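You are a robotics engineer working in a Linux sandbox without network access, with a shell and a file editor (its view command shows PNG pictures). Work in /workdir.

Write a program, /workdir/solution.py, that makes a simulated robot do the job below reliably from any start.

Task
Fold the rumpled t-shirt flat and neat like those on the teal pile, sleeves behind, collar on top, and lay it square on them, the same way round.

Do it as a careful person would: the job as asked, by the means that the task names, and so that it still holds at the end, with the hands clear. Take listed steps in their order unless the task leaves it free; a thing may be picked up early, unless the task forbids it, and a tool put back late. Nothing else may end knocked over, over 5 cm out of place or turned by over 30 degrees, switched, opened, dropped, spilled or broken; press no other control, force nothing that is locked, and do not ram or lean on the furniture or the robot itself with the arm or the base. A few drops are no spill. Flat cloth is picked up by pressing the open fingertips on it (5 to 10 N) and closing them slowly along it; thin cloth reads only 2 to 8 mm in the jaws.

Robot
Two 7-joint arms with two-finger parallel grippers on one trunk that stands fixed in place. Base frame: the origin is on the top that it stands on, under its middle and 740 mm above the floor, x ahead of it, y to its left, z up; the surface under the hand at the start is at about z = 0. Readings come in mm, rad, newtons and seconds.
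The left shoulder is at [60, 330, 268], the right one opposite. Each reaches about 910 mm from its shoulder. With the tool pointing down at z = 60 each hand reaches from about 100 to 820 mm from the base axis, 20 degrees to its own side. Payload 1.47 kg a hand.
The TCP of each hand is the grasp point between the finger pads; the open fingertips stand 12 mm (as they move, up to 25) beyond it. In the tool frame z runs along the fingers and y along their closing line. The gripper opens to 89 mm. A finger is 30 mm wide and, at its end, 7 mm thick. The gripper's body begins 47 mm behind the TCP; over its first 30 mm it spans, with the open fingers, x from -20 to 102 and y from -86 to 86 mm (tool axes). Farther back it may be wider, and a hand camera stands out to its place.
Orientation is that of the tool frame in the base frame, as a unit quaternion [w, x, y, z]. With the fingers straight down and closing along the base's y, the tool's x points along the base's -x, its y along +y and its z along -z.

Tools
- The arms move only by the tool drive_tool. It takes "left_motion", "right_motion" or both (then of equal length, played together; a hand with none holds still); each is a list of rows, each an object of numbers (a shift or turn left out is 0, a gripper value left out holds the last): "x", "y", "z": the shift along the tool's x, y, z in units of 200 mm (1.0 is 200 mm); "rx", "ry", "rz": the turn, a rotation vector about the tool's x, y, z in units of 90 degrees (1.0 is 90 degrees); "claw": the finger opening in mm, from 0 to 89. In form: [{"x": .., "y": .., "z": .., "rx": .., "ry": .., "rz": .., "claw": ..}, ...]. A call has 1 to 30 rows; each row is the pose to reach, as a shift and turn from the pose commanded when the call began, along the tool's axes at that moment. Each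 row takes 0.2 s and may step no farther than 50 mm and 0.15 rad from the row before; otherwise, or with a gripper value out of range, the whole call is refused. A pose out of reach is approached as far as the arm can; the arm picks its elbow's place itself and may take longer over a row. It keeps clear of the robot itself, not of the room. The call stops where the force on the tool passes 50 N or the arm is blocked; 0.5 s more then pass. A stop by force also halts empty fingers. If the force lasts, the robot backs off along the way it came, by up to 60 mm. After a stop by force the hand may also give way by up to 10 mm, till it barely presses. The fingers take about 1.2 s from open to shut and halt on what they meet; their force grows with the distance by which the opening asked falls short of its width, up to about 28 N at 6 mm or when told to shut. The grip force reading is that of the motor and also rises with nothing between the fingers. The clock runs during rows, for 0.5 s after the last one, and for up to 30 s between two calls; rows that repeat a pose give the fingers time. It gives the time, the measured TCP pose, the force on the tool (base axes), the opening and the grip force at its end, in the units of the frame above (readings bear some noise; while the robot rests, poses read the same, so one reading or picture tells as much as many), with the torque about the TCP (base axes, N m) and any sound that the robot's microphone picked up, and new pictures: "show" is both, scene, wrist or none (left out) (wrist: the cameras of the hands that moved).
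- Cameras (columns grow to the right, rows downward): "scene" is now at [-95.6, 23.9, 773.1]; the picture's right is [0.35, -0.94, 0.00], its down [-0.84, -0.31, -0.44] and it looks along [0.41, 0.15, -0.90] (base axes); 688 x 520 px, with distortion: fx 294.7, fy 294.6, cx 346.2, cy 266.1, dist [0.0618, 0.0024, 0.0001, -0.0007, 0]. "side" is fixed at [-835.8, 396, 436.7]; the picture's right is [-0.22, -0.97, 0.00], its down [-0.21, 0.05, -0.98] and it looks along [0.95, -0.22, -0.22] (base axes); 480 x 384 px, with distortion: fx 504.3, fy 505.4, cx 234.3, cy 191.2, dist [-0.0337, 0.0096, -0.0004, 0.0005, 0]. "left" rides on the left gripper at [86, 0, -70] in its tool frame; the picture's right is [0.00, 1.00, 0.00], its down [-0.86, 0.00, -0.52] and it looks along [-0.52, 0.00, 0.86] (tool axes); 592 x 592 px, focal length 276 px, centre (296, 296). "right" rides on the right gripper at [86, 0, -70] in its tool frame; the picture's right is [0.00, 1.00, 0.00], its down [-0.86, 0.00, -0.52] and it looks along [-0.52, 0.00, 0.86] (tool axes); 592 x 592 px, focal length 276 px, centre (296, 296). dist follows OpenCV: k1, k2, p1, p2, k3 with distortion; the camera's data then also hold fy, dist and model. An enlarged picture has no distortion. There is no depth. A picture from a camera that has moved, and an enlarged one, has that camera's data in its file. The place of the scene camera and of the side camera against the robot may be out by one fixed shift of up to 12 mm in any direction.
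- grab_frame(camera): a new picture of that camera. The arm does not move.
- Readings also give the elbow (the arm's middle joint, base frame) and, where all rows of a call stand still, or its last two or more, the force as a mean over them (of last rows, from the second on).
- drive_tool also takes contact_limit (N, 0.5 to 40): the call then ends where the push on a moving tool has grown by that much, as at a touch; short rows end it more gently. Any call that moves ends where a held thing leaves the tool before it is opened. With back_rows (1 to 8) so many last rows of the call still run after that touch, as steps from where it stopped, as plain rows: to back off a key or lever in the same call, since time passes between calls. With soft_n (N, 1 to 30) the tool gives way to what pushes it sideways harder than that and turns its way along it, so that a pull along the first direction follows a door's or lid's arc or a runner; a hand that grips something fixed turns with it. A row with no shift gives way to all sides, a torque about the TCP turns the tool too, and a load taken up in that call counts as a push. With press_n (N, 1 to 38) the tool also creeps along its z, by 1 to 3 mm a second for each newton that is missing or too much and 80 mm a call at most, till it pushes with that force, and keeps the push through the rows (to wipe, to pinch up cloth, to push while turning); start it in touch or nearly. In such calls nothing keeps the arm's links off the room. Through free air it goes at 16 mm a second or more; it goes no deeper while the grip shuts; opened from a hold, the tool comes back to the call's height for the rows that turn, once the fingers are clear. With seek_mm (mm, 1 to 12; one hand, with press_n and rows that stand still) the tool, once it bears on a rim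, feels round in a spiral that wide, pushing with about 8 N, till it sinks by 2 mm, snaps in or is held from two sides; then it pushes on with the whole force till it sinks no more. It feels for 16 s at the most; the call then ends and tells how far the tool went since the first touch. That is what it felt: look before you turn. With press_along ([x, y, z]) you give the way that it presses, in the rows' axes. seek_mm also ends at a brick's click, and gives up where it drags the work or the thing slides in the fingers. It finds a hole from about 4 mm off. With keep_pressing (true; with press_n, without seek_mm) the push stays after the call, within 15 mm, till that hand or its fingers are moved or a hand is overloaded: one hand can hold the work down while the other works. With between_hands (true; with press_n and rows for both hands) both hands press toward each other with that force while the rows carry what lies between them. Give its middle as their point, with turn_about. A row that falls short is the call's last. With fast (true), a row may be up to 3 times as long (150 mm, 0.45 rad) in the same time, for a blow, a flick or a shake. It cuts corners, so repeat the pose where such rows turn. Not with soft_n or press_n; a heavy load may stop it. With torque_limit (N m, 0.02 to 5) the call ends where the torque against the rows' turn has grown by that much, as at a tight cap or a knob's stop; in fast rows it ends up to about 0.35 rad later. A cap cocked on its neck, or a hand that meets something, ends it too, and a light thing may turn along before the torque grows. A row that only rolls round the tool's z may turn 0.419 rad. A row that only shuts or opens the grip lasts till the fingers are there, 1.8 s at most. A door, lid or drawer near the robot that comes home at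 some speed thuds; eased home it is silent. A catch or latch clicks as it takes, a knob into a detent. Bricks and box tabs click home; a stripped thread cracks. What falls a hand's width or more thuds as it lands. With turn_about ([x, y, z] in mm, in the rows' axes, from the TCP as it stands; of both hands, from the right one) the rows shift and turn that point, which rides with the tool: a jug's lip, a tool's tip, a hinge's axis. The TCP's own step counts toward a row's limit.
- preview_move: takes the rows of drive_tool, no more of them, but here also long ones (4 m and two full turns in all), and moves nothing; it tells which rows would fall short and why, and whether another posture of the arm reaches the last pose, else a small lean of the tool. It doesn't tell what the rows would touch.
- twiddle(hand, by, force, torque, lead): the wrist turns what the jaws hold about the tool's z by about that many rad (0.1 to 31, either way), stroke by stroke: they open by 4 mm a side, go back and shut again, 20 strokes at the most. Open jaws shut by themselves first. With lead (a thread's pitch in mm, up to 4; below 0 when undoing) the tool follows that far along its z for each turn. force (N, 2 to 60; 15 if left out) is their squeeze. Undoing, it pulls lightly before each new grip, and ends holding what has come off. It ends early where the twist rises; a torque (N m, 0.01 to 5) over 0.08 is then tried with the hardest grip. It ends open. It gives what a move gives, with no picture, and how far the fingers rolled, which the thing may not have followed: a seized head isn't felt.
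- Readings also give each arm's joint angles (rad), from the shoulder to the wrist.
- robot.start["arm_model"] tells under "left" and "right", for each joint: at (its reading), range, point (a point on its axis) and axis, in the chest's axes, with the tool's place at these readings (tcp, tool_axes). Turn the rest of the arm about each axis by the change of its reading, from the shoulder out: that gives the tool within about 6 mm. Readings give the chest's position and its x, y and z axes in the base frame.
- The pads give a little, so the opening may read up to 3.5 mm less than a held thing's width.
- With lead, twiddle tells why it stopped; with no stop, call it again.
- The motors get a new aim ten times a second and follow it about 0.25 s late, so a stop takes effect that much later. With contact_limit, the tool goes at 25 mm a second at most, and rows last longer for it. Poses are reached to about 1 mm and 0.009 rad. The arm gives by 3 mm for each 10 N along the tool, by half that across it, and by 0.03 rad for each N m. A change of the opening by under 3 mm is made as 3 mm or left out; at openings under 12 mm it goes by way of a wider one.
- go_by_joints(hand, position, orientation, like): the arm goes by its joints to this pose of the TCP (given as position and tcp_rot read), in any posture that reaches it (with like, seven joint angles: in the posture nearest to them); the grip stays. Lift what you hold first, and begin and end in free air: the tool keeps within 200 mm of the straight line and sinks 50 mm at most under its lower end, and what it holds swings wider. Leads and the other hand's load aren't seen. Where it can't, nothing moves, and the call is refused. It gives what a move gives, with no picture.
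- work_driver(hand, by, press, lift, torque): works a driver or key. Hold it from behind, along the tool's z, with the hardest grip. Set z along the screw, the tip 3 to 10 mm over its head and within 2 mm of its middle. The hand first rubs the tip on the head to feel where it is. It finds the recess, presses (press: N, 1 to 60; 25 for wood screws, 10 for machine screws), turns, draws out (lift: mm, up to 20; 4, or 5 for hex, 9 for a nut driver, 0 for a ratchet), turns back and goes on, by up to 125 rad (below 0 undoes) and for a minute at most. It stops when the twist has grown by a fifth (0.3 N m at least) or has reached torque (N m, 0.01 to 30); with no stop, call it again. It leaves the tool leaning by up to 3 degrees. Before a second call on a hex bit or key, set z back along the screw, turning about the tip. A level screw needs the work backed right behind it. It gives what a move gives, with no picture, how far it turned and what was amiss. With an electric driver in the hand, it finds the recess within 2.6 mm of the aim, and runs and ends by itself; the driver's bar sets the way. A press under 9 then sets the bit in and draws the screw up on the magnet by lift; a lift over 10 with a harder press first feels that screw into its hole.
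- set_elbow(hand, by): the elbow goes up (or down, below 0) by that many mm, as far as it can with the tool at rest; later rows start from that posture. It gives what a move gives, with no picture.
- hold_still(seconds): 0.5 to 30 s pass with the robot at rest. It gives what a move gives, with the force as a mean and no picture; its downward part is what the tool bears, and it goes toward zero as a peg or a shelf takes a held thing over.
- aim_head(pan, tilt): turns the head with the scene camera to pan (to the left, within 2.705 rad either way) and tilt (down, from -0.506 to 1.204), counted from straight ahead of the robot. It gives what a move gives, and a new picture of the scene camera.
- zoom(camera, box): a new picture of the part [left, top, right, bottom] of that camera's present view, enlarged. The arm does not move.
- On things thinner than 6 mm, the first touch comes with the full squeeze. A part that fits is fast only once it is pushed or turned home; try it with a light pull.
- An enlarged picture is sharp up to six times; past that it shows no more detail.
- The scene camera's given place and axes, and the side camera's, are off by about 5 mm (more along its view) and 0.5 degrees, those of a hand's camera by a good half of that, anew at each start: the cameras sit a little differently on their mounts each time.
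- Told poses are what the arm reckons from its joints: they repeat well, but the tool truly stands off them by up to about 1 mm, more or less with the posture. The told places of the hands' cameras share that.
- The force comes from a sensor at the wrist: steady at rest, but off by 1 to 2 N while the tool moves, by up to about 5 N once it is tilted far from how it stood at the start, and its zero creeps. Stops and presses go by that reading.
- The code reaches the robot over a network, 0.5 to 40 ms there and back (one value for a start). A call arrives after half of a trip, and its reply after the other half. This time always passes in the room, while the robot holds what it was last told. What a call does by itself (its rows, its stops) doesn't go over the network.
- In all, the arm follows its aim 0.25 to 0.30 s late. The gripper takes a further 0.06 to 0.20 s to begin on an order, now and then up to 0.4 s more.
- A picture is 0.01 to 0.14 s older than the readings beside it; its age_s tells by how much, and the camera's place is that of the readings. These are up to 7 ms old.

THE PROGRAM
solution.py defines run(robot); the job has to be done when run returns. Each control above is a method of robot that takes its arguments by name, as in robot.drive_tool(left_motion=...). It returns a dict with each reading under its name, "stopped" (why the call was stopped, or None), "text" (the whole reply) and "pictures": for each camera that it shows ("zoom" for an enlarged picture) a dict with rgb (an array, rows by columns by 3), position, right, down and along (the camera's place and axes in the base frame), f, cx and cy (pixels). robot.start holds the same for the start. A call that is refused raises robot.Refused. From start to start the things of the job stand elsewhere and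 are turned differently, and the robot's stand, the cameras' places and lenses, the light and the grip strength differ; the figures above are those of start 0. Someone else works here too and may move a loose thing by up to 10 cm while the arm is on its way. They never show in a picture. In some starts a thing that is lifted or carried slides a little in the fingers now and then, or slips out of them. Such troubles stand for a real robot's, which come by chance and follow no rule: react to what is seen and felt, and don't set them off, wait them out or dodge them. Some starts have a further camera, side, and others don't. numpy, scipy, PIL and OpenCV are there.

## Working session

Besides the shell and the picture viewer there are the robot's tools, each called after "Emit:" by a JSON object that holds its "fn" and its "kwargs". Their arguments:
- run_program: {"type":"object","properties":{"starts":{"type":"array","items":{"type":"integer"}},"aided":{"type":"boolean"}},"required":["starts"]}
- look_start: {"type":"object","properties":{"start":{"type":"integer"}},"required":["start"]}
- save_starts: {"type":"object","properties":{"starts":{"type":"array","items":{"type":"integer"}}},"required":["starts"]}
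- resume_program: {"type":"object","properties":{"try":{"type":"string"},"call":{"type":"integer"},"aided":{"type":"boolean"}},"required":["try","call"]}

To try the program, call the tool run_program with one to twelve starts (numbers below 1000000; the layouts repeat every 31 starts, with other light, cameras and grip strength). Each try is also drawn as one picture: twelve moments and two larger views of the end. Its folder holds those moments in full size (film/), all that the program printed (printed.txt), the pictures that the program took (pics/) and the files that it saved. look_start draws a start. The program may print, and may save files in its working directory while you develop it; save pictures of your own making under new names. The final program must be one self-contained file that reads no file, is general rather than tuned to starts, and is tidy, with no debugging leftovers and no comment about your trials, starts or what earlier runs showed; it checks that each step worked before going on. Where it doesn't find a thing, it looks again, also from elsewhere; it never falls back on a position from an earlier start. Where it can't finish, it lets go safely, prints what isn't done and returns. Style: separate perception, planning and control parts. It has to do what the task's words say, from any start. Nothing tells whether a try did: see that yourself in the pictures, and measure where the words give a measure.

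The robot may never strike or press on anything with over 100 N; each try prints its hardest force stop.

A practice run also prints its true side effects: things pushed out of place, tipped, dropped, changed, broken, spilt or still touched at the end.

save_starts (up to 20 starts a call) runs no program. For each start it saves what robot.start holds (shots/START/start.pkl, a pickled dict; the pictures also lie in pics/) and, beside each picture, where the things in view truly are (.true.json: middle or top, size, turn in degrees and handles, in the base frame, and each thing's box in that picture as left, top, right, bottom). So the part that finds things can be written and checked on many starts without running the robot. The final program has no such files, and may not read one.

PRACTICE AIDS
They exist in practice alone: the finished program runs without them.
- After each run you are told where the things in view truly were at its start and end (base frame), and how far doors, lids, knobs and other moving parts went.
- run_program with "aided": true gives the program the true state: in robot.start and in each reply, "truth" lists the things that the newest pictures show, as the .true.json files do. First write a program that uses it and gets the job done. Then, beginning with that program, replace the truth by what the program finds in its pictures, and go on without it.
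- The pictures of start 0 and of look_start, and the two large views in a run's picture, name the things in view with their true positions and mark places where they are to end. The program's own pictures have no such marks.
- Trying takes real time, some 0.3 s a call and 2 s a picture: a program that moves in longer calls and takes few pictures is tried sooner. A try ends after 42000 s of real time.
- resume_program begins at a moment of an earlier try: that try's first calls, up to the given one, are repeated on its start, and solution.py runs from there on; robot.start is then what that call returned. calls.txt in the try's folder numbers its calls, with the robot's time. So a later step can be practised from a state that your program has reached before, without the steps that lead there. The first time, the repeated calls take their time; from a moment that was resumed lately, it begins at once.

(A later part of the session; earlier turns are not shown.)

```bash
cd /workdir; cat src/c_arms.py
```

```text
# ================================================================ planning: the arms

FINGERTIP = 25          # from the TCP to the tips of the shut fingers
ROOM_X = (-180, 625)    # the arms keep between these, clear of the walls
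SAFE_GAP = 20           # least clearance of a planned move
MOST_SAG = 60           # of an elbow, before it is raised again
TRIES_PER_ROUTE = 5
ROLLS = np.arange(-60, 61, 15)
PITCHES = vec(-42, -24, -12, 0, 12, 24, 42)
LEANS = np.array(list(itertools.product(ROLLS, PITCHES)), float)

# The mast of the head and its foot, as balls.
MAST = np.array([(-150 * f, 0, 780 * f) for f in np.linspace(0, 0.9, 14)]
                + [(x, 0, 70) for x in (30, 55, 80)])
MAST_RADIUS = 27

# The balls that stand for an arm, from its column to its fingertips.
HAND_BALLS = np.array([(0, 0, -247, 40), (0, 0, -200, 40), (0, 0, -155, 40), (0, 0, -110, 42),
                       (0, 25, -75, 28), (0, -25, -75, 28), (86, 0, -85, 24), (55, 0, -110, 18),
                       (-45, 0, -120, 22), (0, 30, -28, 20), (0, -30, -28, 20), (0, 0, 5, 16)], float)
RADII = np.r_[[60] * 4, [50] * 2, [52] * 4, [48] * 2, [45] * 5, [40] * 2, HAND_BALLS[:, 3]]
TRUNK, LIMB, HAND = slice(0, 8), slice(6, None), slice(17, None)


def tool_axes(heading, roll, pitch, flip):
    """Tool orientations whose fingers close across the heading.

    Roll swings the fingertips to the left of the heading, pitch swings them against
    it; the camera lies along the heading, or opposite if flipped.
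    """
    angles = np.stack(np.broadcast_arrays(heading, roll, pitch), -1)
    down = np.diag([-1.0, 1, -1] if flip else [1.0, -1, -1])
    return Rotation.from_euler("ZXY", angles, degrees=True).as_matrix() @ down


class Arm:
    """Kinematics and shape of one arm; every method takes a batch of postures."""

    def __init__(self, start, hand):
        model, chest = start["arm_model"][hand], np.array(start["chest position"], float)
        self.zero, self.limits = np.array(model["at"]), np.array(model["range"])
        self.points, self.axes = np.array(model["point"]) + chest, unit(model["axis"])
        self.tcp = np.array(model["tcp"]) + chest
        self.tool = Rotation.from_matrix(np.array(model["tool_axes"]).T).as_matrix()
        self.skews = [np.cross(np.eye(3), axis) for axis in self.axes]
        self.shoulder = self.points[0]
        self.to_elbow = np.sign(self.axes[4] @ (self.points[3] - self.points[4]))
        self.roll_sense = -np.sign(self.axes[6] @ self.tool[:, 2])

    def forward(self, q):
        """TCP, tool axes, and the point and axis of each joint."""
        turn, shift = np.broadcast_to(np.eye(3), (len(q), 3, 3)), np.zeros((len(q), 3))
        points, axes = [], []
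        for i, skew in enumerate(self.skews):
            points.append(turn @ self.points[i] + shift)
            axes.append(turn @ self.axes[i])
            angle = (q[:, i] - self.zero[i])[:, None, None]
            turn = turn @ (np.eye(3) + np.sin(angle) * skew + (1 - np.cos(angle)) * (skew @ skew))
            shift = points[-1] - turn @ self.points[i]
        return turn @ self.tcp + shift, turn @ self.tool, np.stack(points, 1), np.stack(axes, 1)

    def solve(self, tcp, tool, q, steps, elbow_up):
        """Joint angles that reach the poses from q, and by how far they miss.

        Without elbow_up the joints take the least motion, as the robot's own do.
        """
        spare = np.broadcast_to(0.03 * elbow_up * np.eye(7)[2][:, None], (len(q), 7, 1))
        for _ in range(steps):
            at, axes, points, joints = self.forward(q)
            twist = 0.5 * np.cross(axes, tool, axis=1).sum(2)
            error = np.concatenate([(tcp - at) / 300, twist, -0.03 * q[:, 2:3]], 1)
            jacobian = np.concatenate([np.cross(joints, at[:, None] - points) / 300, joints, spare], 2)
            step = np.linalg.solve(jacobian @ jacobian.transpose(0, 2, 1) + 1e-4 * np.eye(7),
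                                   jacobian @ error[..., None])[..., 0]
            step *= np.minimum(1, 0.4 / (np.abs(step).max(1, keepdims=True) + 1e-9))
            q = np.clip(q + step, self.limits[:, 0] + 0.05, self.limits[:, 1] - 0.05)
        at, axes = self.forward(q)[:2]
        return q, norm(tcp - at) + 200 * np.linalg.norm(tool - axes, axis=(1, 2))

    def reach(self, tcp, tool, wrist=None):
        """Elbow-up postures; wrist is the camera's heading counted from the arm's own."""
        bearing = heading_of(tcp - 200 * tool[:, :, 2] - self.shoulder)
        if wrist is None:
            wrist = wrap(heading_of(tool[:, :, 0]) - bearing)
        q = np.tile(vec(0, -0.2, 0, 1.9, 0, 1.4, 0), (len(tcp), 1))
        q[:, 0] = np.radians(bearing) * np.sign(self.axes[0, 2])
        q[:, 6] = np.radians(wrist) * self.roll_sense
        return self.solve(tcp, tool, q, 14, True)

    def elbow_sag(self, q):
        """How far the elbow stands aside from its highest place."""
        points = self.forward(q[None])[2][0] - self.shoulder
        return abs(points[3] @ unit(np.cross(points[4], (0, 0, 1))))

    def straightened(self, a, b, splits=3):
        """Postures from a to b between which the tool keeps near the straight line."""
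        tcp, tool = self.forward(np.array([a, (a + b) / 2, b]))[:2]
        between = (tcp[0] + tcp[2]) / 2
        if norm(tcp[1] - between) < 45 or not splits:
            return [a, b]
        q, miss = self.solve(between[None], tool[1:2], (a + b)[None] / 2, 10, True)
        if miss[0] > 3:
            return [a, b]
        return self.straightened(a, q[0], splits - 1) + self.straightened(q[0], b, splits - 1)[1:]

    def balls(self, q):
        tcp, tool, points, axes = self.forward(q)
        shoulder, wrist, elbow = points[:, 0], points[:, 4], (points[:, 2] + points[:, 3]) / 2
        centres = ([shoulder * (1, 1, f) for f in (0.15, 0.4, 0.65, 0.9)]
                   + [shoulder + axes[:, 1] * d for d in (-35, 35)]
                   + [shoulder + (points[:, 2] - shoulder) * f for f in (0.25, 0.5, 0.75, 1)]
                   + [elbow + axes[:, 3] * d for d in (-55, 55)]
                   + [wrist + axes[:, 4] * self.to_elbow * d for d in (300, 240, 180, 120, 60)]
                   + [wrist + axes[:, 5] * d for d in (-30, 30)]
                   + [tcp + tool @ ball[:3] for ball in HAND_BALLS])
        return np.stack(centres, 1)


def own_gap(balls):
    """Clearance of an arm from the mast, its own trunk, the walls and the table."""
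    mast = norm(balls[:, LIMB, None] - MAST) - RADII[LIMB, None] - MAST_RADIUS
    trunk = norm(balls[:, HAND, None] - balls[:, None, TRUNK]) - RADII[HAND, None] - RADII[TRUNK]
    walls = np.minimum(balls[..., 0] - ROOM_X[0], ROOM_X[1] - balls[..., 0]) - RADII
    table = (balls[..., 2] - RADII)[:, 6:-3] + 10
    return np.min([mast.min((1, 2)), trunk.min((1, 2)), walls.min(1), table.min(1)], 0)


def touches(balls, pile):
    """Whether a hand would touch the pile."""
    hand = balls[:, HAND]
    outside = np.concatenate([np.abs(pile.local(hand)) - vec(PACK_LENGTH, PACK_WIDTH) / 2 - 4,
                              hand[..., 2:] - PILE_TOP], -1)
    return (norm(np.maximum(outside, 0)) < RADII[HAND] + 3).any(1)


def mutual_gaps(left, right):
    """Clearance between each posture of one arm and each of the other."""
    a, b = (balls.reshape(-1, 3).astype(np.float32) for balls in (left, right))
    squares = (a * a).sum(1)[:, None] + (b * b).sum(1) - 2 * a @ b.T
    apart = np.sqrt(np.maximum(squares, 0)) - np.tile(RADII, len(right)).astype(np.float32)
    apart = apart.reshape(len(left), len(RADII), -1) - RADII[:, None].astype(np.float32)
    return apart.min(1).reshape(len(left), len(right), -1).min(2)


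@dataclass
class Stop:
    """A place for the fingertips: of one hand, or of both with the left one gap ahead.

    The fingers close across the heading.  Roll and pitch are (least, best, most).
    """
    centre: np.ndarray
    heading: float
    gap: float = 0
    roll: tuple = (-60, 0, 60)
    pitch: tuple = (-45, 0, 45)

    def tip(self, hand):
        return self.centre + np.r_[toward(self.heading), 0] * SIDE[hand] * self.gap / 2


@dataclass
class Plan:
    """For each stop of a route the hands' (TCP, tool axes) on the way there.

    With them go the joint angles at both ends, and the side of each hand's camera.
    """
    legs: list
    first: dict
    last: dict
    flips: dict


def fill_in(route, hands):
    """The route with stops added between distant ones, and where its own stops lie."""
    filled, marks = [route[0]], [0]
    for before, stop in zip(route, route[1:]):
        longest = max(norm(stop.tip(h) - before.tip(h)) for h in hands)
        parts = int(max(longest / 130, abs(stop.heading - before.heading) / 30)) + 1
        for f in np.arange(1, parts + 1) / parts:
            filled.append(Stop(*(np.add(a, np.subtract(b, a) * f)
                                 for a, b in zip(vars(before).values(), vars(stop).values()))))
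        marks.append(len(filled) - 1)
    return filled, marks


def rows_between(start, goal, stride=47):
    """Poses in steps small enough for one row each, alike in number for both hands."""
    turns = {h: Rotation.from_matrix(start[h][1].T @ goal[h][1]).as_rotvec() for h in goal}
    count = max(int(max(norm(goal[h][0] - start[h][0]) / stride, norm(turns[h]) / 0.14)) + 1 for h in goal)
    return [{h: (start[h][0] + (goal[h][0] - start[h][0]) * f,
                 start[h][1] @ Rotation.from_rotvec(turns[h] * f).as_matrix()) for h in goal}
            for f in np.arange(1, count + 1) / count]


def crowding(gap):
    """The cost of coming this near to something."""
    return np.where(gap < SAFE_GAP, 1e4, (np.maximum(60 - gap, 0) / 10) ** 2)


def cheapest_leans(costs):
    """The cheapest sequence of leans that changes gradually: (cost, choices or None)."""
    grid = (len(ROLLS), len(PITCHES)) * costs[0].ndim
    totals = [costs[0].reshape(grid)]
    for cost in costs[1:]:
        best = totals[-1]
        for axis in range(len(grid)):
            shape = [5 if a == axis else 1 for a in range(len(grid))]
            best = ndimage.grey_erosion(best, structure=-vec(4, 1, 0, 1, 4).reshape(shape),
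                                        mode="constant", cval=1e5)
        totals.append(cost.reshape(grid) + best)
    if totals[-1].min() >= 1e4:
        return np.inf, None
    cells, chosen, change = np.moveaxis(np.indices(grid), 0, -1), [], 0
    for total in totals[::-1]:
        index = np.argmin(total + change)
        steps = np.abs(cells - np.unravel_index(index, grid))
        change = np.where(steps.max(-1) > 2, 1e5, (steps ** 2).sum(-1))
        chosen.append(np.unravel_index(index, costs[0].shape))
    return totals[-1].min(), chosen[::-1]


class Postures:
    """Chooses how the tools lean along a route, so that the arms reach and stay clear."""

    def __init__(self, start):
        self.arms, self.pile = {h: Arm(start, h) for h in HANDS}, None
        self.rest, self.aside = (
            {h: self.arms[h].reach(vec(x, y * SIDE[h], 410)[None], tool_axes(0, 0, 0, 0)[None])[0][0]
             for h in HANDS} for x, y in ((380, 400), (310, 580)))

    def discomfort(self, hand, q, balls):
        """The cost of postures of one arm: for being cramped, and for coming near to things."""
        off_axis = norm((balls[:, HAND][:, :2].mean(1) - self.arms[hand].shoulder)[:, :2]) - 70
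        awkward = np.maximum(np.c_[0.45 - q[:, 5], 0.5 - q[:, 3], q[:, 3] - 2.85], 0) @ (15, 20, 20)
        on_pile = 1e4 * touches(balls, self.pile) if self.pile else 0
        return crowding(np.minimum(own_gap(balls), off_axis)) + awkward + on_pile

    def options(self, hand, route, flip):
        """For each stop and each lean: its cost, pose, joint angles and balls."""
        arm = self.arms[hand]
        tips, headings = np.array([s.tip(hand) for s in route]), np.array([s.heading for s in route])
        ranges = np.array([(s.roll, s.pitch) for s in route], float)[:, None]
        allowed = ((LEANS > ranges[..., 0] - 5) & (LEANS < ranges[..., 2] + 5)).all(2)
        stop, lean = np.nonzero(allowed)
        tool = tool_axes(headings[stop], *LEANS[lean].T, flip)
        tcp = tips[stop] - FINGERTIP * tool[:, :, 2]
        wrist = headings + 180 * flip - heading_of(tips - arm.shoulder)
        q, miss = arm.reach(tcp, tool, (wrist + wrap(wrist[0]) - wrist[0])[stop])
        balls = arm.balls(q)
        leaning = ((LEANS[lean] - ranges[stop, 0, :, 1]) / (30, 15)) ** 2
        cost = self.discomfort(hand, q, balls) + leaning.sum(1)
        good = (miss < 1) & (cost < 1e4)
        return [tuple(a[good & (stop == k)] for a in (lean, cost, tcp, tool, q, balls))
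                for k in range(len(route))]

    @staticmethod
    def lean_costs(options, idle):
        """For each stop the cost of every choice of leans for the moving hands, or None."""
        tables = []
        for at_stop in zip(*options.values()):
            leans, costs, _, _, _, balls = zip(*at_stop)
            table = np.full((len(LEANS),) * len(leans), 1e5)
            if len(leans) == 2:
                table[np.ix_(*leans)] = costs[0][:, None] + costs[1] + crowding(mutual_gaps(*balls))
            else:
                table[leans[0]] = costs[0] + crowding(mutual_gaps(balls[0], idle)[:, 0])
            if table.min() >= 1e4:
                return None
            tables.append(table)
        return tables

    def least_gap(self, traces):
        """The least clearance while the arms pass through these postures together."""
        left, right = (self.arms[h].balls(np.array(traces[h])) for h in HANDS)
        apart = norm(left[:, :, None] - right[:, None]) - RADII[:, None] - RADII
        return min(apart.min(), own_gap(left).min(), own_gap(right).min())

    def foresee(self, poses, joints):
        """Follow the poses as the robot would, raising an elbow wherever it has sagged.

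        Gives for each pose the postures on the way (None if it is missed) and the raised elbows.
        """
        now = {h: [a[0] for a in self.arms[h].forward(joints[h][None])[:2]] for h in poses[0]}
        for goal in poses:
            traces = {h: [joints[h]] for h in HANDS}
            for row in rows_between(now, goal):
                for h in HANDS:
                    q = traces[h][-1][None]
                    if h in row:
                        q, miss = self.arms[h].solve(row[h][0][None], row[h][1][None], q, 3, False)
                        if miss[0] > 3:
                            yield None, []
                            return
                    traces[h].append(q[0])
            sagged = [h for h in goal if self.arms[h].elbow_sag(traces[h][-1]) > MOST_SAG]
            for h in HANDS:
                q = traces[h][-1][None]
                if h in sagged:
                    q = self.arms[h].solve(goal[h][0][None], goal[h][1][None], q, 10, True)[0]
                traces[h] = traces[h][1:] + [q[0]]
            now, joints = goal, {h: traces[h][-1] for h in HANDS}
            yield traces, sagged

    def track(self, poses, joints):
        """How many of the poses are reached clear of everything, and the joint angles there."""
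        for k, (traces, _) in enumerate(self.foresee(poses, joints)):
            if traces is None or self.least_gap(traces) < SAFE_GAP - 5:
                return k, joints
            joints = {h: traces[h][-1] for h in HANDS}
        return len(poses), joints

    def plan(self, route, hands, joints, flips=None):
        """A checked plan for a route, or None.

        With flips the hands go on from the given joint angles with their grip as it is.
        Without, they may start in any posture, and joints only tells of an idle arm.
        """
        route, marks = fill_in(route, hands)
        idle = self.arms[OTHER[hands[0]]].balls(joints[OTHER[hands[0]]][None])
        options = {(h, flip): self.options(h, route, flip)
                   for h in hands for flip in ([flips[h]] if flips else (0, 1))}
        options = {key: value for key, value in options.items() if all(len(o[0]) for o in value)}
        found = []
        for keys in itertools.product(*([key for key in options if key[0] == h] for h in hands)):
            costs = self.lean_costs({key[0]: options[key] for key in keys}, idle)
            if costs:
                found.append((*cheapest_leans(costs), keys, costs))
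        for _ in range(TRIES_PER_ROUTE):
            found = sorted((f for f in found if f[1]), key=lambda f: f[0])
            if not found:
                break
            _, cells, keys, costs = found[0]
            picks = [{key[0]: [a[options[key][k][0] == lean][0] for a in options[key][k][2:5]]
                      for key, lean in zip(keys, cell)} for k, cell in enumerate(cells)]
            poses = [{h: tuple(pick[h][:2]) for h in hands} for pick in picks]
            first = joints if flips else {**joints, **{h: picks[0][h][2] for h in hands}}
            reached, last = self.track(poses, first)
            if reached == len(poses):
                return Plan([poses[a + 1:b + 1] for a, b in zip([-1] + marks, marks)], first, last, dict(keys))
            for k in range(max(reached - 1, 0), reached + 1):
                for axis, lean in enumerate(cells[k]):
                    np.moveaxis(costs[k], axis, 0)[lean] += 15
            found[0] = (*cheapest_leans(costs), keys, costs)
        return None

    def swing(self, hand, start, goal, other, need):
        """The postures by which an empty hand swings clear to the goal, or None."""
        arm = self.arms[hand]
        for way in (arm.straightened(start, goal), np.linspace(start, goal, 4)):
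            trace = np.concatenate([np.linspace(a, b, 8) for a, b in zip(way, way[1:])])
            heights = arm.forward(trace)[0][:, 2]
            if (heights.min() >= min(130, heights[0] - 5, heights[-1] - 5)
                    and self.least_gap({hand: trace, OTHER[hand]: [other]}) >= need):
                return [(hand, q) for q in way[1:] if np.abs(goal - start).max() > 0.02]
        return None

    def swings(self, start, goal):
        """Swings (hand, joint angles) that take both empty hands to the goal, or None."""
        postures = [(start[h], self.rest[h], self.aside[h], goal[h]) for h in HANDS]
        need = min(SAFE_GAP - 5, self.least_gap({h: [start[h]] for h in HANDS}) - 5)
        queue, seen = [((0, 0), [])], {(0, 0)}
        for state, done in queue:
            for target, i in itertools.product((3, 1, 2), (0, 1)):
                after = state[:i] + (target,) + state[i + 1:]
                if after not in seen:
                    way = self.swing(HANDS[i], postures[i][state[i]], postures[i][target],
                                     postures[1 - i][state[1 - i]], need)
                    if way is not None:
                        if after == (3, 3):
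                            return done + way
                        seen.add(after)
                        queue.append((after, done + way))
        return None
```

```bash
cd /workdir; cat src/d_errands.py
```

```text
# ============================================================= planning: the errands

LEVEL = (-24, 0, 24)
UPRIGHT = dict(roll=(0, 0, 0), pitch=LEVEL)
SITES_TRIED = 12

# The hand camera's place, and the middle of its view beside the fingers, in the tool's axes.
CAMERA, CLEAR_VIEW, LOOK_HEIGHT = vec(86, 0, -70), vec(-0.23, 0, 0.973), 480

# Zigzags as (offset from the pack's middle, height of the fingertips).  Cloth that is
# lowered as fast as it is moved sideways lies down where it touches, and turns where
# the hands turn.
HALVING = [(-112, 265), (-102, 228), (100, 12)]
STACKING = [(82, 380), (57, 355), (-122, 183), (-16, 104), (84, 14)]
SIDE_PINCHES = (40, -94)    # along the pack
SIDE_LINE = 92              # across it


@dataclass
class Errand:
    """Pinch the cloth, carry it and lay it down.

    A landing is a list of stops: it starts with the cloth hanging, and its last two
    take the opened hands away.  If widest is set, the cloth is first drawn taut.  The
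    collar comes to lie to the left (1) or right (-1) of the landing's heading.
    """
    name: str
    hands: tuple
    pinch: Stop
    opening: float
    landings: callable
    widest: float = 0
    collar: int = 0
    landing: list = None
    plan: Plan = None


def stop_at(frame, across, height, gap=0, **lean):
    return Stop(raised(frame.world((0, across)), height), frame.heading, gap, **lean)


def uncrossed(heading):
    """A heading from the right hand to the left, counted so that a turn never crosses the arms."""
    return 90 + wrap(heading - 90)


def pair_pinches(places):
    """The ways to pinch two places at once: (stop, index of the left hand's place)."""
    ways = [(uncrossed(heading_of(places[i] - places[1 - i])), i) for i in (0, 1)]
    return [(Stop(raised(places.mean(0), 0), heading, norm(places[0] - places[1]), **UPRIGHT), i)
            for heading, i in sorted(ways, key=lambda way: abs(way[0] - 90)) if abs(heading - 90) < 140]


def zigzag(frame, sense, base, gap, path, least_roll):
    """A landing along a path that counts to the frame's left (sense 1) or right (-1)."""
    *turns, (end, low) = path
    trailing = tuple(sorted(-sense * roll for roll in (least_roll, 33, 45)))
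    return [stop_at(frame, sense * across, base + height, gap, pitch=LEVEL) for across, height in turns] + [
        stop_at(frame, sense * end, base + low, gap, roll=trailing, pitch=LEVEL),
        stop_at(frame, sense * (end + 20), base + low + 55, gap, roll=trailing, pitch=LEVEL),
        stop_at(frame, sense * end, base + 180, max(gap, 220))]


class Planner:
    """Finds places on the table for each errand, and routes there that the arms can go."""

    def __init__(self, postures, table, pile):
        self.postures, self.pile, self.pack_sites = postures, pile, {}
        postures.pile = pile
        free = ~hull_mask(pile_points(pile, 15))
        feet = [(arm.shoulder, 70) for arm in postures.arms.values()] + [(ball, 50) for ball in MAST[-3:]]
        for centre, radius in feet:
            free &= norm(GRID - centre[:2]) > radius
        self.clear, self.room = depth_inside(free & (GRID[..., 0] < ROOM_X[1])), depth_inside(free & table)
        self.sides = [(hand, side) for hand in HANDS for side in (1, -1)
                      if self.can(self.stacking(hand, side))]

    def can(self, route, hands=HANDS):
        return self.postures.plan(route, hands, self.postures.rest)

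    def sites(self, footprint, fringe, headings, forward):
        """Frames with the footprint on the free table, the handiest first.

        The fringe may hang over the table's edge, but not lie on anything.
        """
        centres, found, tried = rectangle((140, 520), (-520, 520), 20), [], []
        for heading in headings:
            room, clear = (sample(layer, centres[:, None] + Frame(vec(0, 0), heading).world(spots)).min(1)
                           for layer, spots in ((self.room, footprint), (self.clear, fringe)))
            cost = (np.abs(centres - (forward, 0)) @ (1.3, 1) + 2 * abs(abs(heading) - 90)
                    - 3 * np.minimum(clear, 25))
            fits = (room > 0) & (clear > 0)
            found += [(c, Frame(centre, heading)) for c, centre in zip(cost[fits], centres[fits])]
        for _, site in sorted(found, key=lambda f: f[0]):
            if all(site.heading != t.heading or norm(site.origin - t.origin) > 35 for t in tried):
                tried.append(site)
                yield site

    def pick(self, pinch, hands):
        """The stops down to a pinch, or None if the hands can't get there."""
        fingers = [Frame(pinch.tip(h)[:2], pinch.heading).world(rectangle((-5, 5), (-25, 25))) for h in hands]
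        if pinch.centre[2] == 0 and not sample(self.clear, np.array(fingers)).all():
            return None
        above = Stop(pinch.centre + (0, 0, 170), pinch.heading, pinch.gap and max(pinch.gap, 200), (-30, 0, 30))
        stops = [above] + [replace(pinch, centre=pinch.centre + (0, 0, z)) for z in (70, 15)]
        return stops if self.can(stops, hands) else None

    def settle(self, errand):
        """The errand with the first landing that can be planned, or None."""
        pinch, pick = errand.pinch, self.pick(errand.pinch, errand.hands)
        landings = errand.landings(max(pinch.gap, 0.9 * errand.widest)) if pick else []
        for landing in itertools.islice(landings, SITES_TRIED):
            hover = replace(landing[0], gap=pinch.gap)
            lift = replace(hover, centre=raised(pinch.centre, min(hover.centre[2], 330)), heading=pinch.heading)
            plan = self.can(pick + [lift, hover] + landing, errand.hands)
            if plan and all(self.postures.swings(end, self.postures.rest) is not None
                            for end in (plan.first, plan.last)):
                return replace(errand, landing=landing, plan=plan)
        return None

    def resettle(self, errand, gap, joints):
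        """The errand planned on from where the cloth hangs, for the hands' true gap, or None."""
        here, same = replace(errand.landing[0], gap=gap), [replace(stop, gap=gap) for stop in errand.landing]
        for landing in itertools.islice(itertools.chain([same], errand.landings(gap)), SITES_TRIED):
            plan = self.postures.plan([here] + landing, errand.hands, joints, errand.plan.flips)
            if plan:
                return replace(errand, landing=landing, plan=plan)
        return None

    # ------------------------------------------------------------------- landings

    def trails(self, heading):
        """Landings that lay cloth which hangs from one hand out in a line."""
        line = rectangle((-265, 235), (-75, 75))
        for site in self.sites(line, np.r_[line, [(-290, 0)]], (90, -90), 330):
            turned = heading + (site.heading - heading + 90) % 180 - 90
            yield [Stop(raised(site.world((along, 0)), height), turned)
                   for along, height in ((-270, 550), (225, 25), (225, 80), (225, 180))]

    def drags(self, gap, hang, width):
        """Landings that lay the cloth's lower edge down first and draw the rest toward the robot.

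        Where the table is too short for that, the last part is heaped under the hands.
        """
        for depth in np.arange(hang - 35, 180, -25):
            low = max(hang - 1.08 * depth, 30)
            path = [(-depth, hang), (0, low), (0, 25), (0, 80), (0, 180)]
            sites = self.sites(rectangle((-gap / 2, gap / 2), (25 - depth, 10)),
                               rectangle((-width / 2, width / 2), (-depth, 15)), (90, 75, 105), 260)
            landings = ([stop_at(site, across, height, gap) for across, height in path] for site in sites)
            yield from itertools.islice(filter(self.can, itertools.islice(landings, 8)), 3)

    def halvings(self, gap, collar):
        """Landings that halve the shirt where it can be taken on to the pile."""
        body, whole = rectangle((-125, 125), (-105, 105)), rectangle((-200, 200), (-115, 115))
        for site in self.sites(body, whole, np.arange(15, 166, 15), 330):
            landing, key = zigzag(site, -collar, 0, gap, HALVING, 0), (*site.origin, site.heading, collar)
            if key not in self.pack_sites:
                pack = Frame(site.origin, site.heading + 90 * collar)
                self.pack_sites[key] = bool(any(self.pick(self.side_pinch(pack, *way), HANDS) for way in self.sides)
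                                            and self.can(landing) and self.stack(pack))
            if self.pack_sites[key]:
                yield landing

    def stacking(self, collar_hand, side):
        """The landing on the pile for a pack held at its left (side 1) or right (-1)."""
        ahead = SIDE[collar_hand]
        frame = Frame(self.pile.world((np.mean(SIDE_PINCHES), 0)), uncrossed(self.pile.heading + 90 - 90 * ahead))
        return zigzag(frame, side * ahead, PILE_TOP, np.ptp(SIDE_PINCHES), STACKING, 15)

    @staticmethod
    def side_pinch(pack, collar_hand, side):
        return Stop(raised(pack.world((np.mean(SIDE_PINCHES), side * SIDE_LINE)), 0),
                    uncrossed(pack.heading + 90 - 90 * SIDE[collar_hand]), np.ptp(SIDE_PINCHES), **UPRIGHT)

    # -------------------------------------------------------------------- errands

    def draw_out(self, place, heading, height=0):
        """Hang the shirt from one point and lay it out in a line."""
        hands = sorted(HANDS, key=lambda h: SIDE[h] * (self.pile.origin[1] - 0.3 * place[1]))
        return first_of(self.settle(Errand("draw out", (hand,), Stop(raised(place, height), turned, **UPRIGHT), 50,
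                                           lambda _, turned=turned: self.trails(turned)))
                        for hand in hands for turned in heading + vec(0, 45, -45, 90))

    def spread(self, ends):
        """Hold the shirt taut by its ends and lay what hangs between them out flat."""
        return first_of(self.settle(Errand("spread", HANDS, pinch, 45, lambda gap: self.drags(gap, 315, gap + 30),
                                           SLEEVE_SPAN)) for pinch, _ in pair_pinches(ends))

    def lay(self, places, by_hem):
        """Hold the shirt by its hem or its shoulders and lay it out open."""
        hang, widest, collar = (BODY_LENGTH, BODY_WIDTH, -1) if by_hem else (BODY_LENGTH - 25, SHOULDER_SPAN + 35, 1)
        return first_of(self.settle(Errand("lay", HANDS, pinch, 45, lambda gap: self.drags(gap, hang, 390),
                                           widest, collar)) for pinch, _ in pair_pinches(places))

    def halve(self, fold):
        """Lift the open shirt by its fold line and lay it down with the lower half underneath."""
        def errand(pinch, collar):
            return Errand("halve", HANDS, pinch, 45, lambda gap: self.halvings(gap, collar), FOLD_SPAN + 25, collar)
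        return first_of(self.settle(errand(pinch, 1 if left_place else -1))
                        for pinch, left_place in pair_pinches(fold.world([(0, FOLD_SPAN / 2), (0, -FOLD_SPAN / 2)])))

    def stack(self, pack):
        """Hold the halved shirt along one side and lay it on the pile with both sides under."""
        return first_of(self.settle(Errand("stack", HANDS, self.side_pinch(pack, *way), 45,
                                           lambda _, way=way: [self.stacking(*way)])) for way in self.sides)


def first_of(candidates):
    return next((c for c in candidates if c is not None), None)


def plan_look(postures, place):
    """A hand and the joint angles of both arms for looking down on a place, or None."""
    turns = np.array(list(itertools.product(range(-180, 180, 30), range(-30, 31, 15), range(-36, 13, 12))))
    tool, found = tool_axes(*turns.T, 0), []
    sight = tool @ CLEAR_VIEW
    tcp = raised(place, 0) + sight * LOOK_HEIGHT / sight[:, 2:] - tool @ CAMERA
    slant = np.degrees(np.arccos(np.minimum(-sight[:, 2], 1)))
    for hand, away in itertools.product(HANDS, (postures.rest, postures.aside)):
        arm, other = postures.arms[hand], postures.arms[OTHER[hand]].balls(away[OTHER[hand]][None])
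        q, miss = arm.reach(tcp, tool)
        balls = arm.balls(q)
        in_view = np.maximum(260 - norm(balls[:, :HAND.start, :2] - place), 0) * (balls[:, :HAND.start, 2] < 400)
        cost = (postures.discomfort(hand, q, balls) + crowding(mutual_gaps(balls, other)[:, 0]) + (slant / 6) ** 2
                + 3 * np.abs(np.sin(np.radians(turns[:, 0]))) + np.abs(turns[:, 0]) / 60 + in_view.sum(1) / 100
                + 3 * (away is postures.aside) - SIDE[hand] * place[1] / 150 + 1e4 * (miss > 1))
        found += [(cost[k], hand, {**away, hand: q[k]}) for k in np.argsort(cost)[:3] if cost[k] < 1e3]
    return first_of((hand, joints) for _, hand, joints in sorted(found, key=lambda f: f[0])
                    if postures.swings(postures.rest, joints) is not None)
```

```bash
cd /workdir; cat src/e_control.py; cat dev/overlay.py; cat dev/x11.py; cat build.sh
```

```text
# ========================================================================= control

HOLDING = 0.8       # least opening with cloth in the jaws
STRETCH = 0.9       # newtons for each mm by which taut cloth is stretched


class Mishap(Exception):
    """A step did not go as planned; the next look decides how to go on."""


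class Unfinished(Exception):
    """The job can't be completed."""


class Body:
    """Moves the robot and keeps its latest readings."""

    def __init__(self, robot, postures):
        self.robot, self.postures, self.now = robot, postures, dict(robot.start)

    def call(self, tool, **arguments):
        try:
            reply = getattr(self.robot, tool)(**arguments)
        except self.robot.Refused as refusal:
            raise Mishap(f"{tool} was refused: {refusal}") from refusal
        self.now.update(reply)
        return reply

    def joints(self):
        return {h: np.array(self.now[h + "_joint angles"]) for h in HANDS}

    def pose(self, hand):
        turn = Rotation.from_quat(np.roll(self.now[hand + "_tcp_rot"], -1))
        return np.array(self.now[hand + "_position"]), turn.as_matrix()

    def tip(self, hand):
        tcp, tool = self.pose(hand)
        return tcp + FINGERTIP * tool[:, 2]

    def holds(self, hand):
        return HOLDING < self.now[hand + "_opening"] < 20

    def picture(self, hand):
        return self.call("grab_frame", camera=hand)["pictures"][hand]

    def row(self, hand, pose, claw):
        tcp, tool = self.pose(hand)
        shift = tool.T @ (pose[0] - tcp) / 200
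        turn = Rotation.from_matrix(tool.T @ pose[1]).as_rotvec() / (np.pi / 2)
        row = dict(zip(("x", "y", "z", "rx", "ry", "rz"), np.r_[shift, turn].tolist()))
        return row if claw is None else {**row, "claw": claw}

    def drive(self, goals, stride=47, claw=None, **options):
        """Move through the poses; returns why the robot stopped early, if it did."""
        starts = [{h: self.pose(h) for h in goals[0]}] + goals
        rows = [row for a, b in zip(starts, goals) for row in rows_between(a, b, stride)]
        for i in range(0, len(rows), 30):
            motions = {h + "_motion": [self.row(h, row[h], claw) for row in rows[i:i + 30]] for h in goals[0]}
            stopped = self.call("drive_tool", **motions, **options)["stopped"]
            if stopped:
                return stopped
        return None

    def follow(self, goals, stride=47, claw=None):
        """Move through the poses with the elbows kept up, and make sure of arriving."""
        if all(norm(self.pose(h)[0] - tcp) < 2 and np.allclose(self.pose(h)[1], tool, atol=0.03)
               for goal in goals for h, (tcp, tool) in goal.items()):
            return
        raises = [sagged for _, sagged in self.postures.foresee(goals, self.joints())]
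        count = next((k + 1 for k, sagged in enumerate(raises) if sagged), len(goals))
        stopped = self.drive(goals[:count], stride, claw)
        if stopped or any(norm(self.pose(h)[0] - tcp) > 15 for h, (tcp, _) in goals[count - 1].items()):
            raise Mishap(stopped or "an arm fell short")
        for hand in goals[0]:
            if self.postures.arms[hand].elbow_sag(self.joints()[hand]) > 0.8 * MOST_SAG:
                self.call("set_elbow", hand=hand, by=150)
        if goals[count:]:
            self.follow(goals[count:], stride, claw)

    def shifted(self, shifts):
        return [{h: (self.pose(h)[0] + shift, self.pose(h)[1]) for h, shift in shifts.items()}]

    def grip(self, hands, openings, **options):
        self.call("drive_tool", **{h + "_motion": [{"claw": float(w)} for w in openings] for h in hands}, **options)

    def assume(self, joints):
        """Take both empty hands to these postures."""
        swings = self.postures.swings(self.joints(), joints)
        if swings is None:
            raise Mishap("the arms have no clear way")
        for hand, q in swings:
            tcp, tool = (a[0] for a in self.postures.arms[hand].forward(q[None])[:2])
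            stopped = self.call("go_by_joints", hand=hand, position=tcp.tolist(), like=q.tolist(),
                                orientation=np.roll(Rotation.from_matrix(tool).as_quat(), 1).tolist())["stopped"]
            if stopped:
                raise Mishap(stopped)

    def pinch(self, hands, opening):
        """Press the fingertips on the cloth and close them slowly along it."""
        self.grip(hands, [opening] * 7 + list(opening * vec(0.75, 0.5, 0.25, 0)), press_n=7)
        for _ in range(2):
            for hand in hands:
                if self.now[hand + "_opening"] > 12:
                    self.grip([hand], self.now[hand + "_opening"] * vec(0.5, 0), press_n=7)
        self.check_hold(hands)

    def check_hold(self, hands):
        if not all(self.holds(h) for h in hands):
            raise Mishap("a hand has no cloth")

    def tauten(self, widest):
        """Move the hands apart till the cloth pulls, then ease it; returns their gap."""
        line = self.tip("left") - self.tip("right")
        if widest > norm(line):
            self.drive(self.shifted({h: SIDE[h] * unit(line) * (widest - norm(line)) / 2 for h in HANDS}),
                       4.5, contact_limit=3)
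        pull = np.mean([-SIDE[h] * unit(line) @ self.now[h + "_contact_force"] for h in HANDS])
        if pull > 1.5:
            self.follow(self.shifted({h: -SIDE[h] * unit(line) * (pull / STRETCH + 4) / 2 for h in HANDS}))
        return norm(self.tip("left") - self.tip("right"))

    def let_go(self):
        """Open the hands that are shut, low over the table if they can get there, and raise them."""
        hands = [h for h in HANDS if self.now[h + "_opening"] < 20]
        back = min(0, 360 - max([self.tip(h)[0] for h in hands], default=0))
        for height, pull in ((100, back), (100, 0), (200, 0)):
            down = self.shifted({h: vec(pull, 0, min(height - self.tip(h)[2], 0)) for h in hands})
            if any(self.holds(h) for h in hands) and self.postures.track(down, self.joints())[0]:
                self.drive(down)
                break
        if hands:
            self.grip(hands, [50])
        up = {h: vec(0, 0, 170 - self.tip(h)[2]) for h in HANDS if self.tip(h)[2] < 160}
        if up:
            self.drive(self.shifted(up))


# ========================================================================= the job

ROUNDS = 30
LAYS_IN_A_ROW = 3


class Job:
    """Looks, chooses the errand that brings the shirt nearest to done, and runs it."""

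    def __init__(self, robot):
        self.postures = Postures(robot.start)
        self.body = Body(robot, self.postures)
        self.table = self.planner = self.place = None
        self.done, self.misses = [], 0

    def look(self, place):
        """A picture from above a place."""
        found = plan_look(self.postures, np.array(place[:2], float))
        if found is None:
            raise Mishap("there is no pose to look from")
        hand, joints = found
        self.body.assume(joints)
        if self.body.now[hand + "_opening"] < 80:
            self.body.grip([hand], [89])
        return self.body.picture(hand)

    def sweep(self):
        """Pictures of the table from more and more places."""
        for place in ((340, 330), (340, -330)):
            yield self.look(place)
        for place in ((300, 0), (260, 560), (260, -560), (450, 200), (450, -200)):
            if self.table is None or sample(self.table, place):
                yield self.look(place)

    def survey(self):
        """Find the table and the pile."""
        pictures = []
        for picture in self.sweep():
            pictures.append(picture)
            if len(pictures) > 1:
                self.table = find_table(View(pictures, 0))
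                pile = first_of(find_pile([p]) for p in pictures[::-1])
                if pile and self.table is not None and self.measure_pile(pile.origin):
                    return
        raise Unfinished("the pile was not found")

    def measure_pile(self, place):
        """Take the pile's place from straight above; returns whether it was found."""
        pile = find_pile([self.look(place)])
        if pile and norm(pile.origin - place) > 40:
            pile = find_pile([self.look(pile.origin)])
        if pile:
            self.planner = Planner(self.postures, self.table, pile)
        return pile is not None

    def find_shirt(self):
        """The loose shirt seen from above, or None if it is not on the table."""
        def spot(pictures):
            if View(pictures, PILE_TOP - 5).bare(pile_points(self.planner.pile, -25)):
                self.survey()
            return Shirt.find(pictures, self.table, self.planner.pile)

        first = [] if self.place is None else [self.look(self.place)]
        for picture in itertools.chain(first, self.sweep()):
            shirt, pictures = spot([picture]), [picture]
            if shirt and norm(shirt.middle - picture["position"][:2]) > 150:
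                pictures = [self.look(shirt.middle)]
                shirt = spot(pictures)
            if shirt and shirt.outline.seen.mean() < 0.9:
                shirt = spot(pictures + [self.look(shirt.outline.points[~shirt.outline.seen].mean(0))])
            if shirt:
                return shirt
        return None

    def options(self, shirt):
        """The errands that would help, best first; None for those that can't be planned."""
        if shirt is None:
            pile = self.planner.pile
            yield self.planner.draw_out(pile.world((55, 50)), pile.heading, PILE_TOP + 15)
            return
        names = [errand.name for errand in self.done]
        if names and self.done[-1].collar and self.misses < 3:
            yield from self.next_steps(shirt, self.done[-1])
        if names[-LAYS_IN_A_ROW:].count("lay") < LAYS_IN_A_ROW and self.misses < 2:
            for by_hem, places in ((False, shirt.shoulders()), (True, shirt.hem())):
                if places is not None:
                    yield self.planner.lay(places, by_hem)
        ends = np.array([shirt.inward(end, 18 + 8 * self.misses)[0] for end in shirt.ends()])
        if names[-1:] == ["draw out"] and norm(ends[0] - ends[1]) > 270 and self.misses < 2:
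            yield self.planner.spread(ends)
        tips = shirt.tips()
        for k in range(len(tips)):
            yield self.planner.draw_out(*shirt.inward(tips[(k + self.misses) % len(tips)], 18))

    def next_steps(self, shirt, last):
        """The errands that follow on a shirt which was laid out open or halved."""
        heading = last.landing[0].heading + 90 * last.collar
        if last.name == "halve":
            pack = shirt.pack(heading)
            if pack and self.measure_pile(self.planner.pile.origin):
                yield self.planner.stack(pack)
            return
        body = shirt.body(heading)
        fold = body and shirt.fold_line(body)
        if fold:
            yield self.planner.halve(fold)
        elif body and [errand.name for errand in self.done[-LAYS_IN_A_ROW - 1:]].count("lay") <= LAYS_IN_A_ROW:
            by_hem = last.collar > 0
            places = shirt.end_places(body, -last.collar, HEM_SPAN if by_hem else SHOULDER_SPAN)
            yield None if places is None else self.planner.lay(places, by_hem)

    def carry_out(self, errand, shirt):
        body, hands = self.body, errand.hands
        above, near, down, lift, hover = errand.plan.legs[:5]
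        body.assume(errand.plan.first)
        if shirt and View([body.picture(h) for h in hands], 4).bare(shirt.core):
            raise Mishap("the shirt has been moved")
        body.follow(above + near + down, 40, errand.opening)
        body.pinch(hands, errand.opening)
        body.follow(lift + hover)
        body.check_hold(hands)
        if errand.widest:
            gap = body.tauten(errand.widest)
            body.check_hold(hands)
            errand = self.planner.resettle(errand, gap, body.joints())
            if errand is None:
                raise Mishap("there is no way to lay the shirt down")
        self.place = np.mean([stop.centre[:2] for stop in errand.landing[:3]], 0)
        *lay, withdraw, rise = errand.plan.legs[-len(errand.landing):]
        for leg in lay:
            body.follow(leg, 28 if errand.name in ("halve", "stack") else 40)
            body.check_hold(hands)
        body.grip(hands, [28 if errand.name == "stack" else 40])
        self.done.append(errand)
        body.follow(withdraw + rise, 30)

    def advance(self):
        """Do one errand; returns whether the job is done after it."""
        if self.planner is None:
            self.survey()
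        shirt = self.find_shirt()
        errand = first_of(self.options(shirt))
        if errand is None:
            raise Unfinished("no way was found to take hold of the shirt")
        self.carry_out(errand, shirt)
        self.misses = 0
        if errand.name != "stack":
            return False
        faults = stack_faults([self.look(self.planner.pile.origin)], self.planner.pile)
        if faults:
            print("The shirt has to be folded again:", " and ".join(faults))
        return not faults

    def finish(self):
        for _ in range(ROUNDS):
            try:
                if self.advance():
                    return
            except Mishap as mishap:
                print("Trying again:", mishap)
                self.misses += 1
                self.body.let_go()
        raise Unfinished("the shirt would not come out neat")


def run(robot):
    job = Job(robot)
    try:
        job.finish()
        print("The shirt lies folded on the pile.")
    except (Unfinished, Mishap) as reason:
        print("The shirt is not folded on the pile:", reason)


# ---- development overlay
import os, pickle, time
DEV = dict(t0=time.time(), n=0, truth=None, hook=None, calls=0, legs=0)
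try:
    START = int(os.path.basename(os.getcwd()).split('start')[1].split('_')[0])
except Exception:
    START = -1
_print = print
def print(*a):
    head = f"[{DEV.get('t', 0):.0f}s/{time.time() - DEV['t0']:.0f}/#{DEV['calls']}]"
    if START >= 0:
        with open('log.txt', 'a') as f: _print(head, *a, file=f)
    else: _print(head, *a, flush=True)
def keep(tag, pic, **more):
    DEV['n'] += 1
    if START >= 0 or DEV.get('dir'):
        name = f"{DEV.get('dir', '.')}/{DEV['n']:03d}_{tag.replace(' ', '')}"
        cv2.imwrite(name + '.png', pic['rgb'][..., ::-1])
        pickle.dump(dict(pic={k: v for k, v in pic.items() if k != 'rgb'}, truth=DEV['truth'], **more), open(name + '.pkl', 'wb'))
_call = Body.call
def call(self, tool, **k):
    DEV['calls'] += 1
    r = _call(self, tool, **k); DEV['t'] = r.get('t', DEV.get('t', 0))
    if r.get('truth'): DEV['truth'] = r['truth']
    if r.get('stopped'): print('   stopped:', r['stopped'])
    for line in r.get('text', '').split('\n'):
        if tool != 'set_elbow' and any(w in line for w in ('reach', 'sound', 'slid', 'thud')): print('   !', line[:200])
    return r
Body.call = call
def state(b, tag):
    print('  ', tag, *[f"{h[0]}: {b.tip(h).round()} o={b.now[h + '_opening']} F={b.now[h + '_contact_force']}" for h in HANDS])
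def true_shirt():
    return next((t for t in DEV['truth'] or [] if t['name'] == 'teal t-shirt'), None)
def scene(job, tag, at):
    b = job.body
    if DEV['hook']: return DEV['hook'](tag)
    d = np.array(at, float) - (-100, 0, 780); pan, tilt = np.arctan2(d[1], d[0] + 60), min(1.2, np.arctan2(-d[2], norm(d[:2])))
    if abs(pan - b.now['head pan, tilt'][0]) + abs(tilt - b.now['head pan, tilt'][1]) > 0.35: b.call('aim_head', pan=float(pan), tilt=float(tilt))
    keep(tag + '_scene', b.call('zoom', camera='scene', box=[140, 105, 548, 415])['pictures']['zoom'])
_look = Job.look
def look(self, place):
    p = _look(self, place); pile = self.planner and self.planner.pile; e = self.done[-1] if self.done else None
    keep('look', p, pile=pile and (pile.origin, pile.heading), last=e.name if e else 'start', heading=e and e.landing[0].heading + 90 * e.collar); return p
Job.look = look
_mp = Job.measure_pile
def measure_pile(self, place):
    r = _mp(self, place)
    print('pile', r and (self.planner.pile.origin.round(1), round(self.planner.pile.heading, 1), self.planner.sides), [(t['centre'], t['yaw'] + 90) for t in DEV['truth'] or [] if t['name'].startswith('folded')])
    return r
Job.measure_pile = measure_pile
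def brief(x):
    return (x.origin.round().tolist(), round(float(x.heading))) if isinstance(x, Frame) else (None if x is None else np.round(x).tolist())
def logged(name):
    f = getattr(Shirt, name)
    def g(self, *a):
        r = f(self, *a); print('     ', name, brief(r)); return r
    setattr(Shirt, name, g)
for _n in ('shoulders', 'hem', 'body', 'fold_line', 'end_places', 'pack', 'print_in'): logged(_n)
_options = Job.options
def options(self, shirt):
    if shirt:
        e = shirt.ends(); t = true_shirt()
        print(f"shirt (picture {DEV['n']}) at {shirt.middle.round()} area {len(shirt.cells) * 4 / 100:.0f} seen {shirt.outline.seen.mean():.2f} len {norm(e[0] - e[1]):.0f}")
        if START >= 0:
            with open('states.txt', 'a') as f: f.write(f"{DEV['n']}\n")
        if t: print('      truth', {k: t[k] for k in ('own_corners', 'neck', 'top_z')})
    for e in _options(self, shirt):
        if e is None: print('   an option has no plan')
        yield e
Job.options = options
_co = Job.carry_out
def carry_out(self, e, shirt):
    print('ERRAND', e.name, e.collar, e.hands, 'pinch', e.pinch.centre.round(), round(e.pinch.heading), round(e.pinch.gap), 'landing', e.landing[0].centre.round(), e.landing[-3].centre.round(), round(e.landing[0].heading), e.plan.flips)
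    DEV.update(job=self, errand=e, legs=0)
    _co(self, e, shirt)
Job.carry_out = carry_out
_pinch = Body.pinch
def pinch(self, hands, opening):
    try: _pinch(self, hands, opening)
    finally:
        state(self, 'pinched'); DEV['legs'] = 1
        if DEV['hook']: DEV['hook']('pinched')
        elif DEV['errand'].name in ('halve', 'stack'):
            for h in hands: keep('pinched_' + h, self.picture(h))
Body.pinch = pinch
_ch = Body.check_hold
def check_hold(self, hands):
    if DEV['legs']:
        DEV['legs'] += 1; e = DEV['errand']; state(self, 'held')
        if DEV['hook'] or e.name in ('halve', 'stack') or DEV['legs'] == (3 if e.widest else 2):
            scene(DEV['job'], e.name, raised(e.landing[0].centre, 170))
            if e.name == 'stack' and not DEV['hook']: keep('held', self.picture(hands[0]))
    _ch(self, hands)
Body.check_hold = check_hold
_sf = stack_faults
def stack_faults(pictures, pile):
    r = _sf(pictures, pile); t = true_shirt(); print('STACKED', r, t)
    if t: print('   local corners', pile.local(np.array(t.get('corners', [[0, 0]]))).round().tolist(), 'neck', pile.local(np.array(t['neck'])).round())
    return r


# ---- experiment 11
ROUNDS = 9
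def pack(self, heading):
    fold = straight_line(self.outline.facing(heading + 180), 120)
    if fold is None: print('      no fold edge'); return None
    frame = Frame(fold.origin, heading + wrap(2 * (fold.heading - 90 - heading)) / 2)
    middle, cells = self.print_in(frame), frame.local(self.cells)
    if middle is None: return None
    length = cells[np.abs(cells[:, 1] - middle[1]) < 70, 0].max()
    pack = Frame(frame.world((length / 2, middle[1])), frame.heading); t = true_shirt()
    print(f'      PACK {brief(pack)} length {length:.0f} print {middle[0]:.0f} covers {self.covers(pack, (-90, 60), (-135, 135))}', t and ('neck', brief(pack.local(np.array(t['neck']))), 'own', brief(pack.local(np.array(t['own_corners'])))))
    return pack if abs(length - PACK_LENGTH) < 40 else None
Shirt.pack = pack
_adv = Job.advance
def advance(self):
    r = _adv(self)
    if self.done[-1].name == 'stack': scene(self, 'final', raised(self.planner.pile.origin, 50)); return True
    return r
Job.advance = advance
_init = Job.__init__
def init(self, robot):
    resumed = robot.start.get('t', 0) > 5
    if 'arm_model' not in robot.start: robot.start['arm_model'] = MODEL
    _init(self, robot)
    if resumed:
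        global ROUNDS
        ROUNDS = 3; print('resumed', sorted(robot.start))
        self.done = [Errand('lay', HANDS, None, 0, None, 0, -1, [Stop(vec(0, 0, 0), 90)])]; self.place = vec(300, -160)
Job.__init__ = init
#!/bin/bash
# build.sh out [overlay files...]
out=$1; shift; cd /workdir; cat src/*.py "$@" > $out
```

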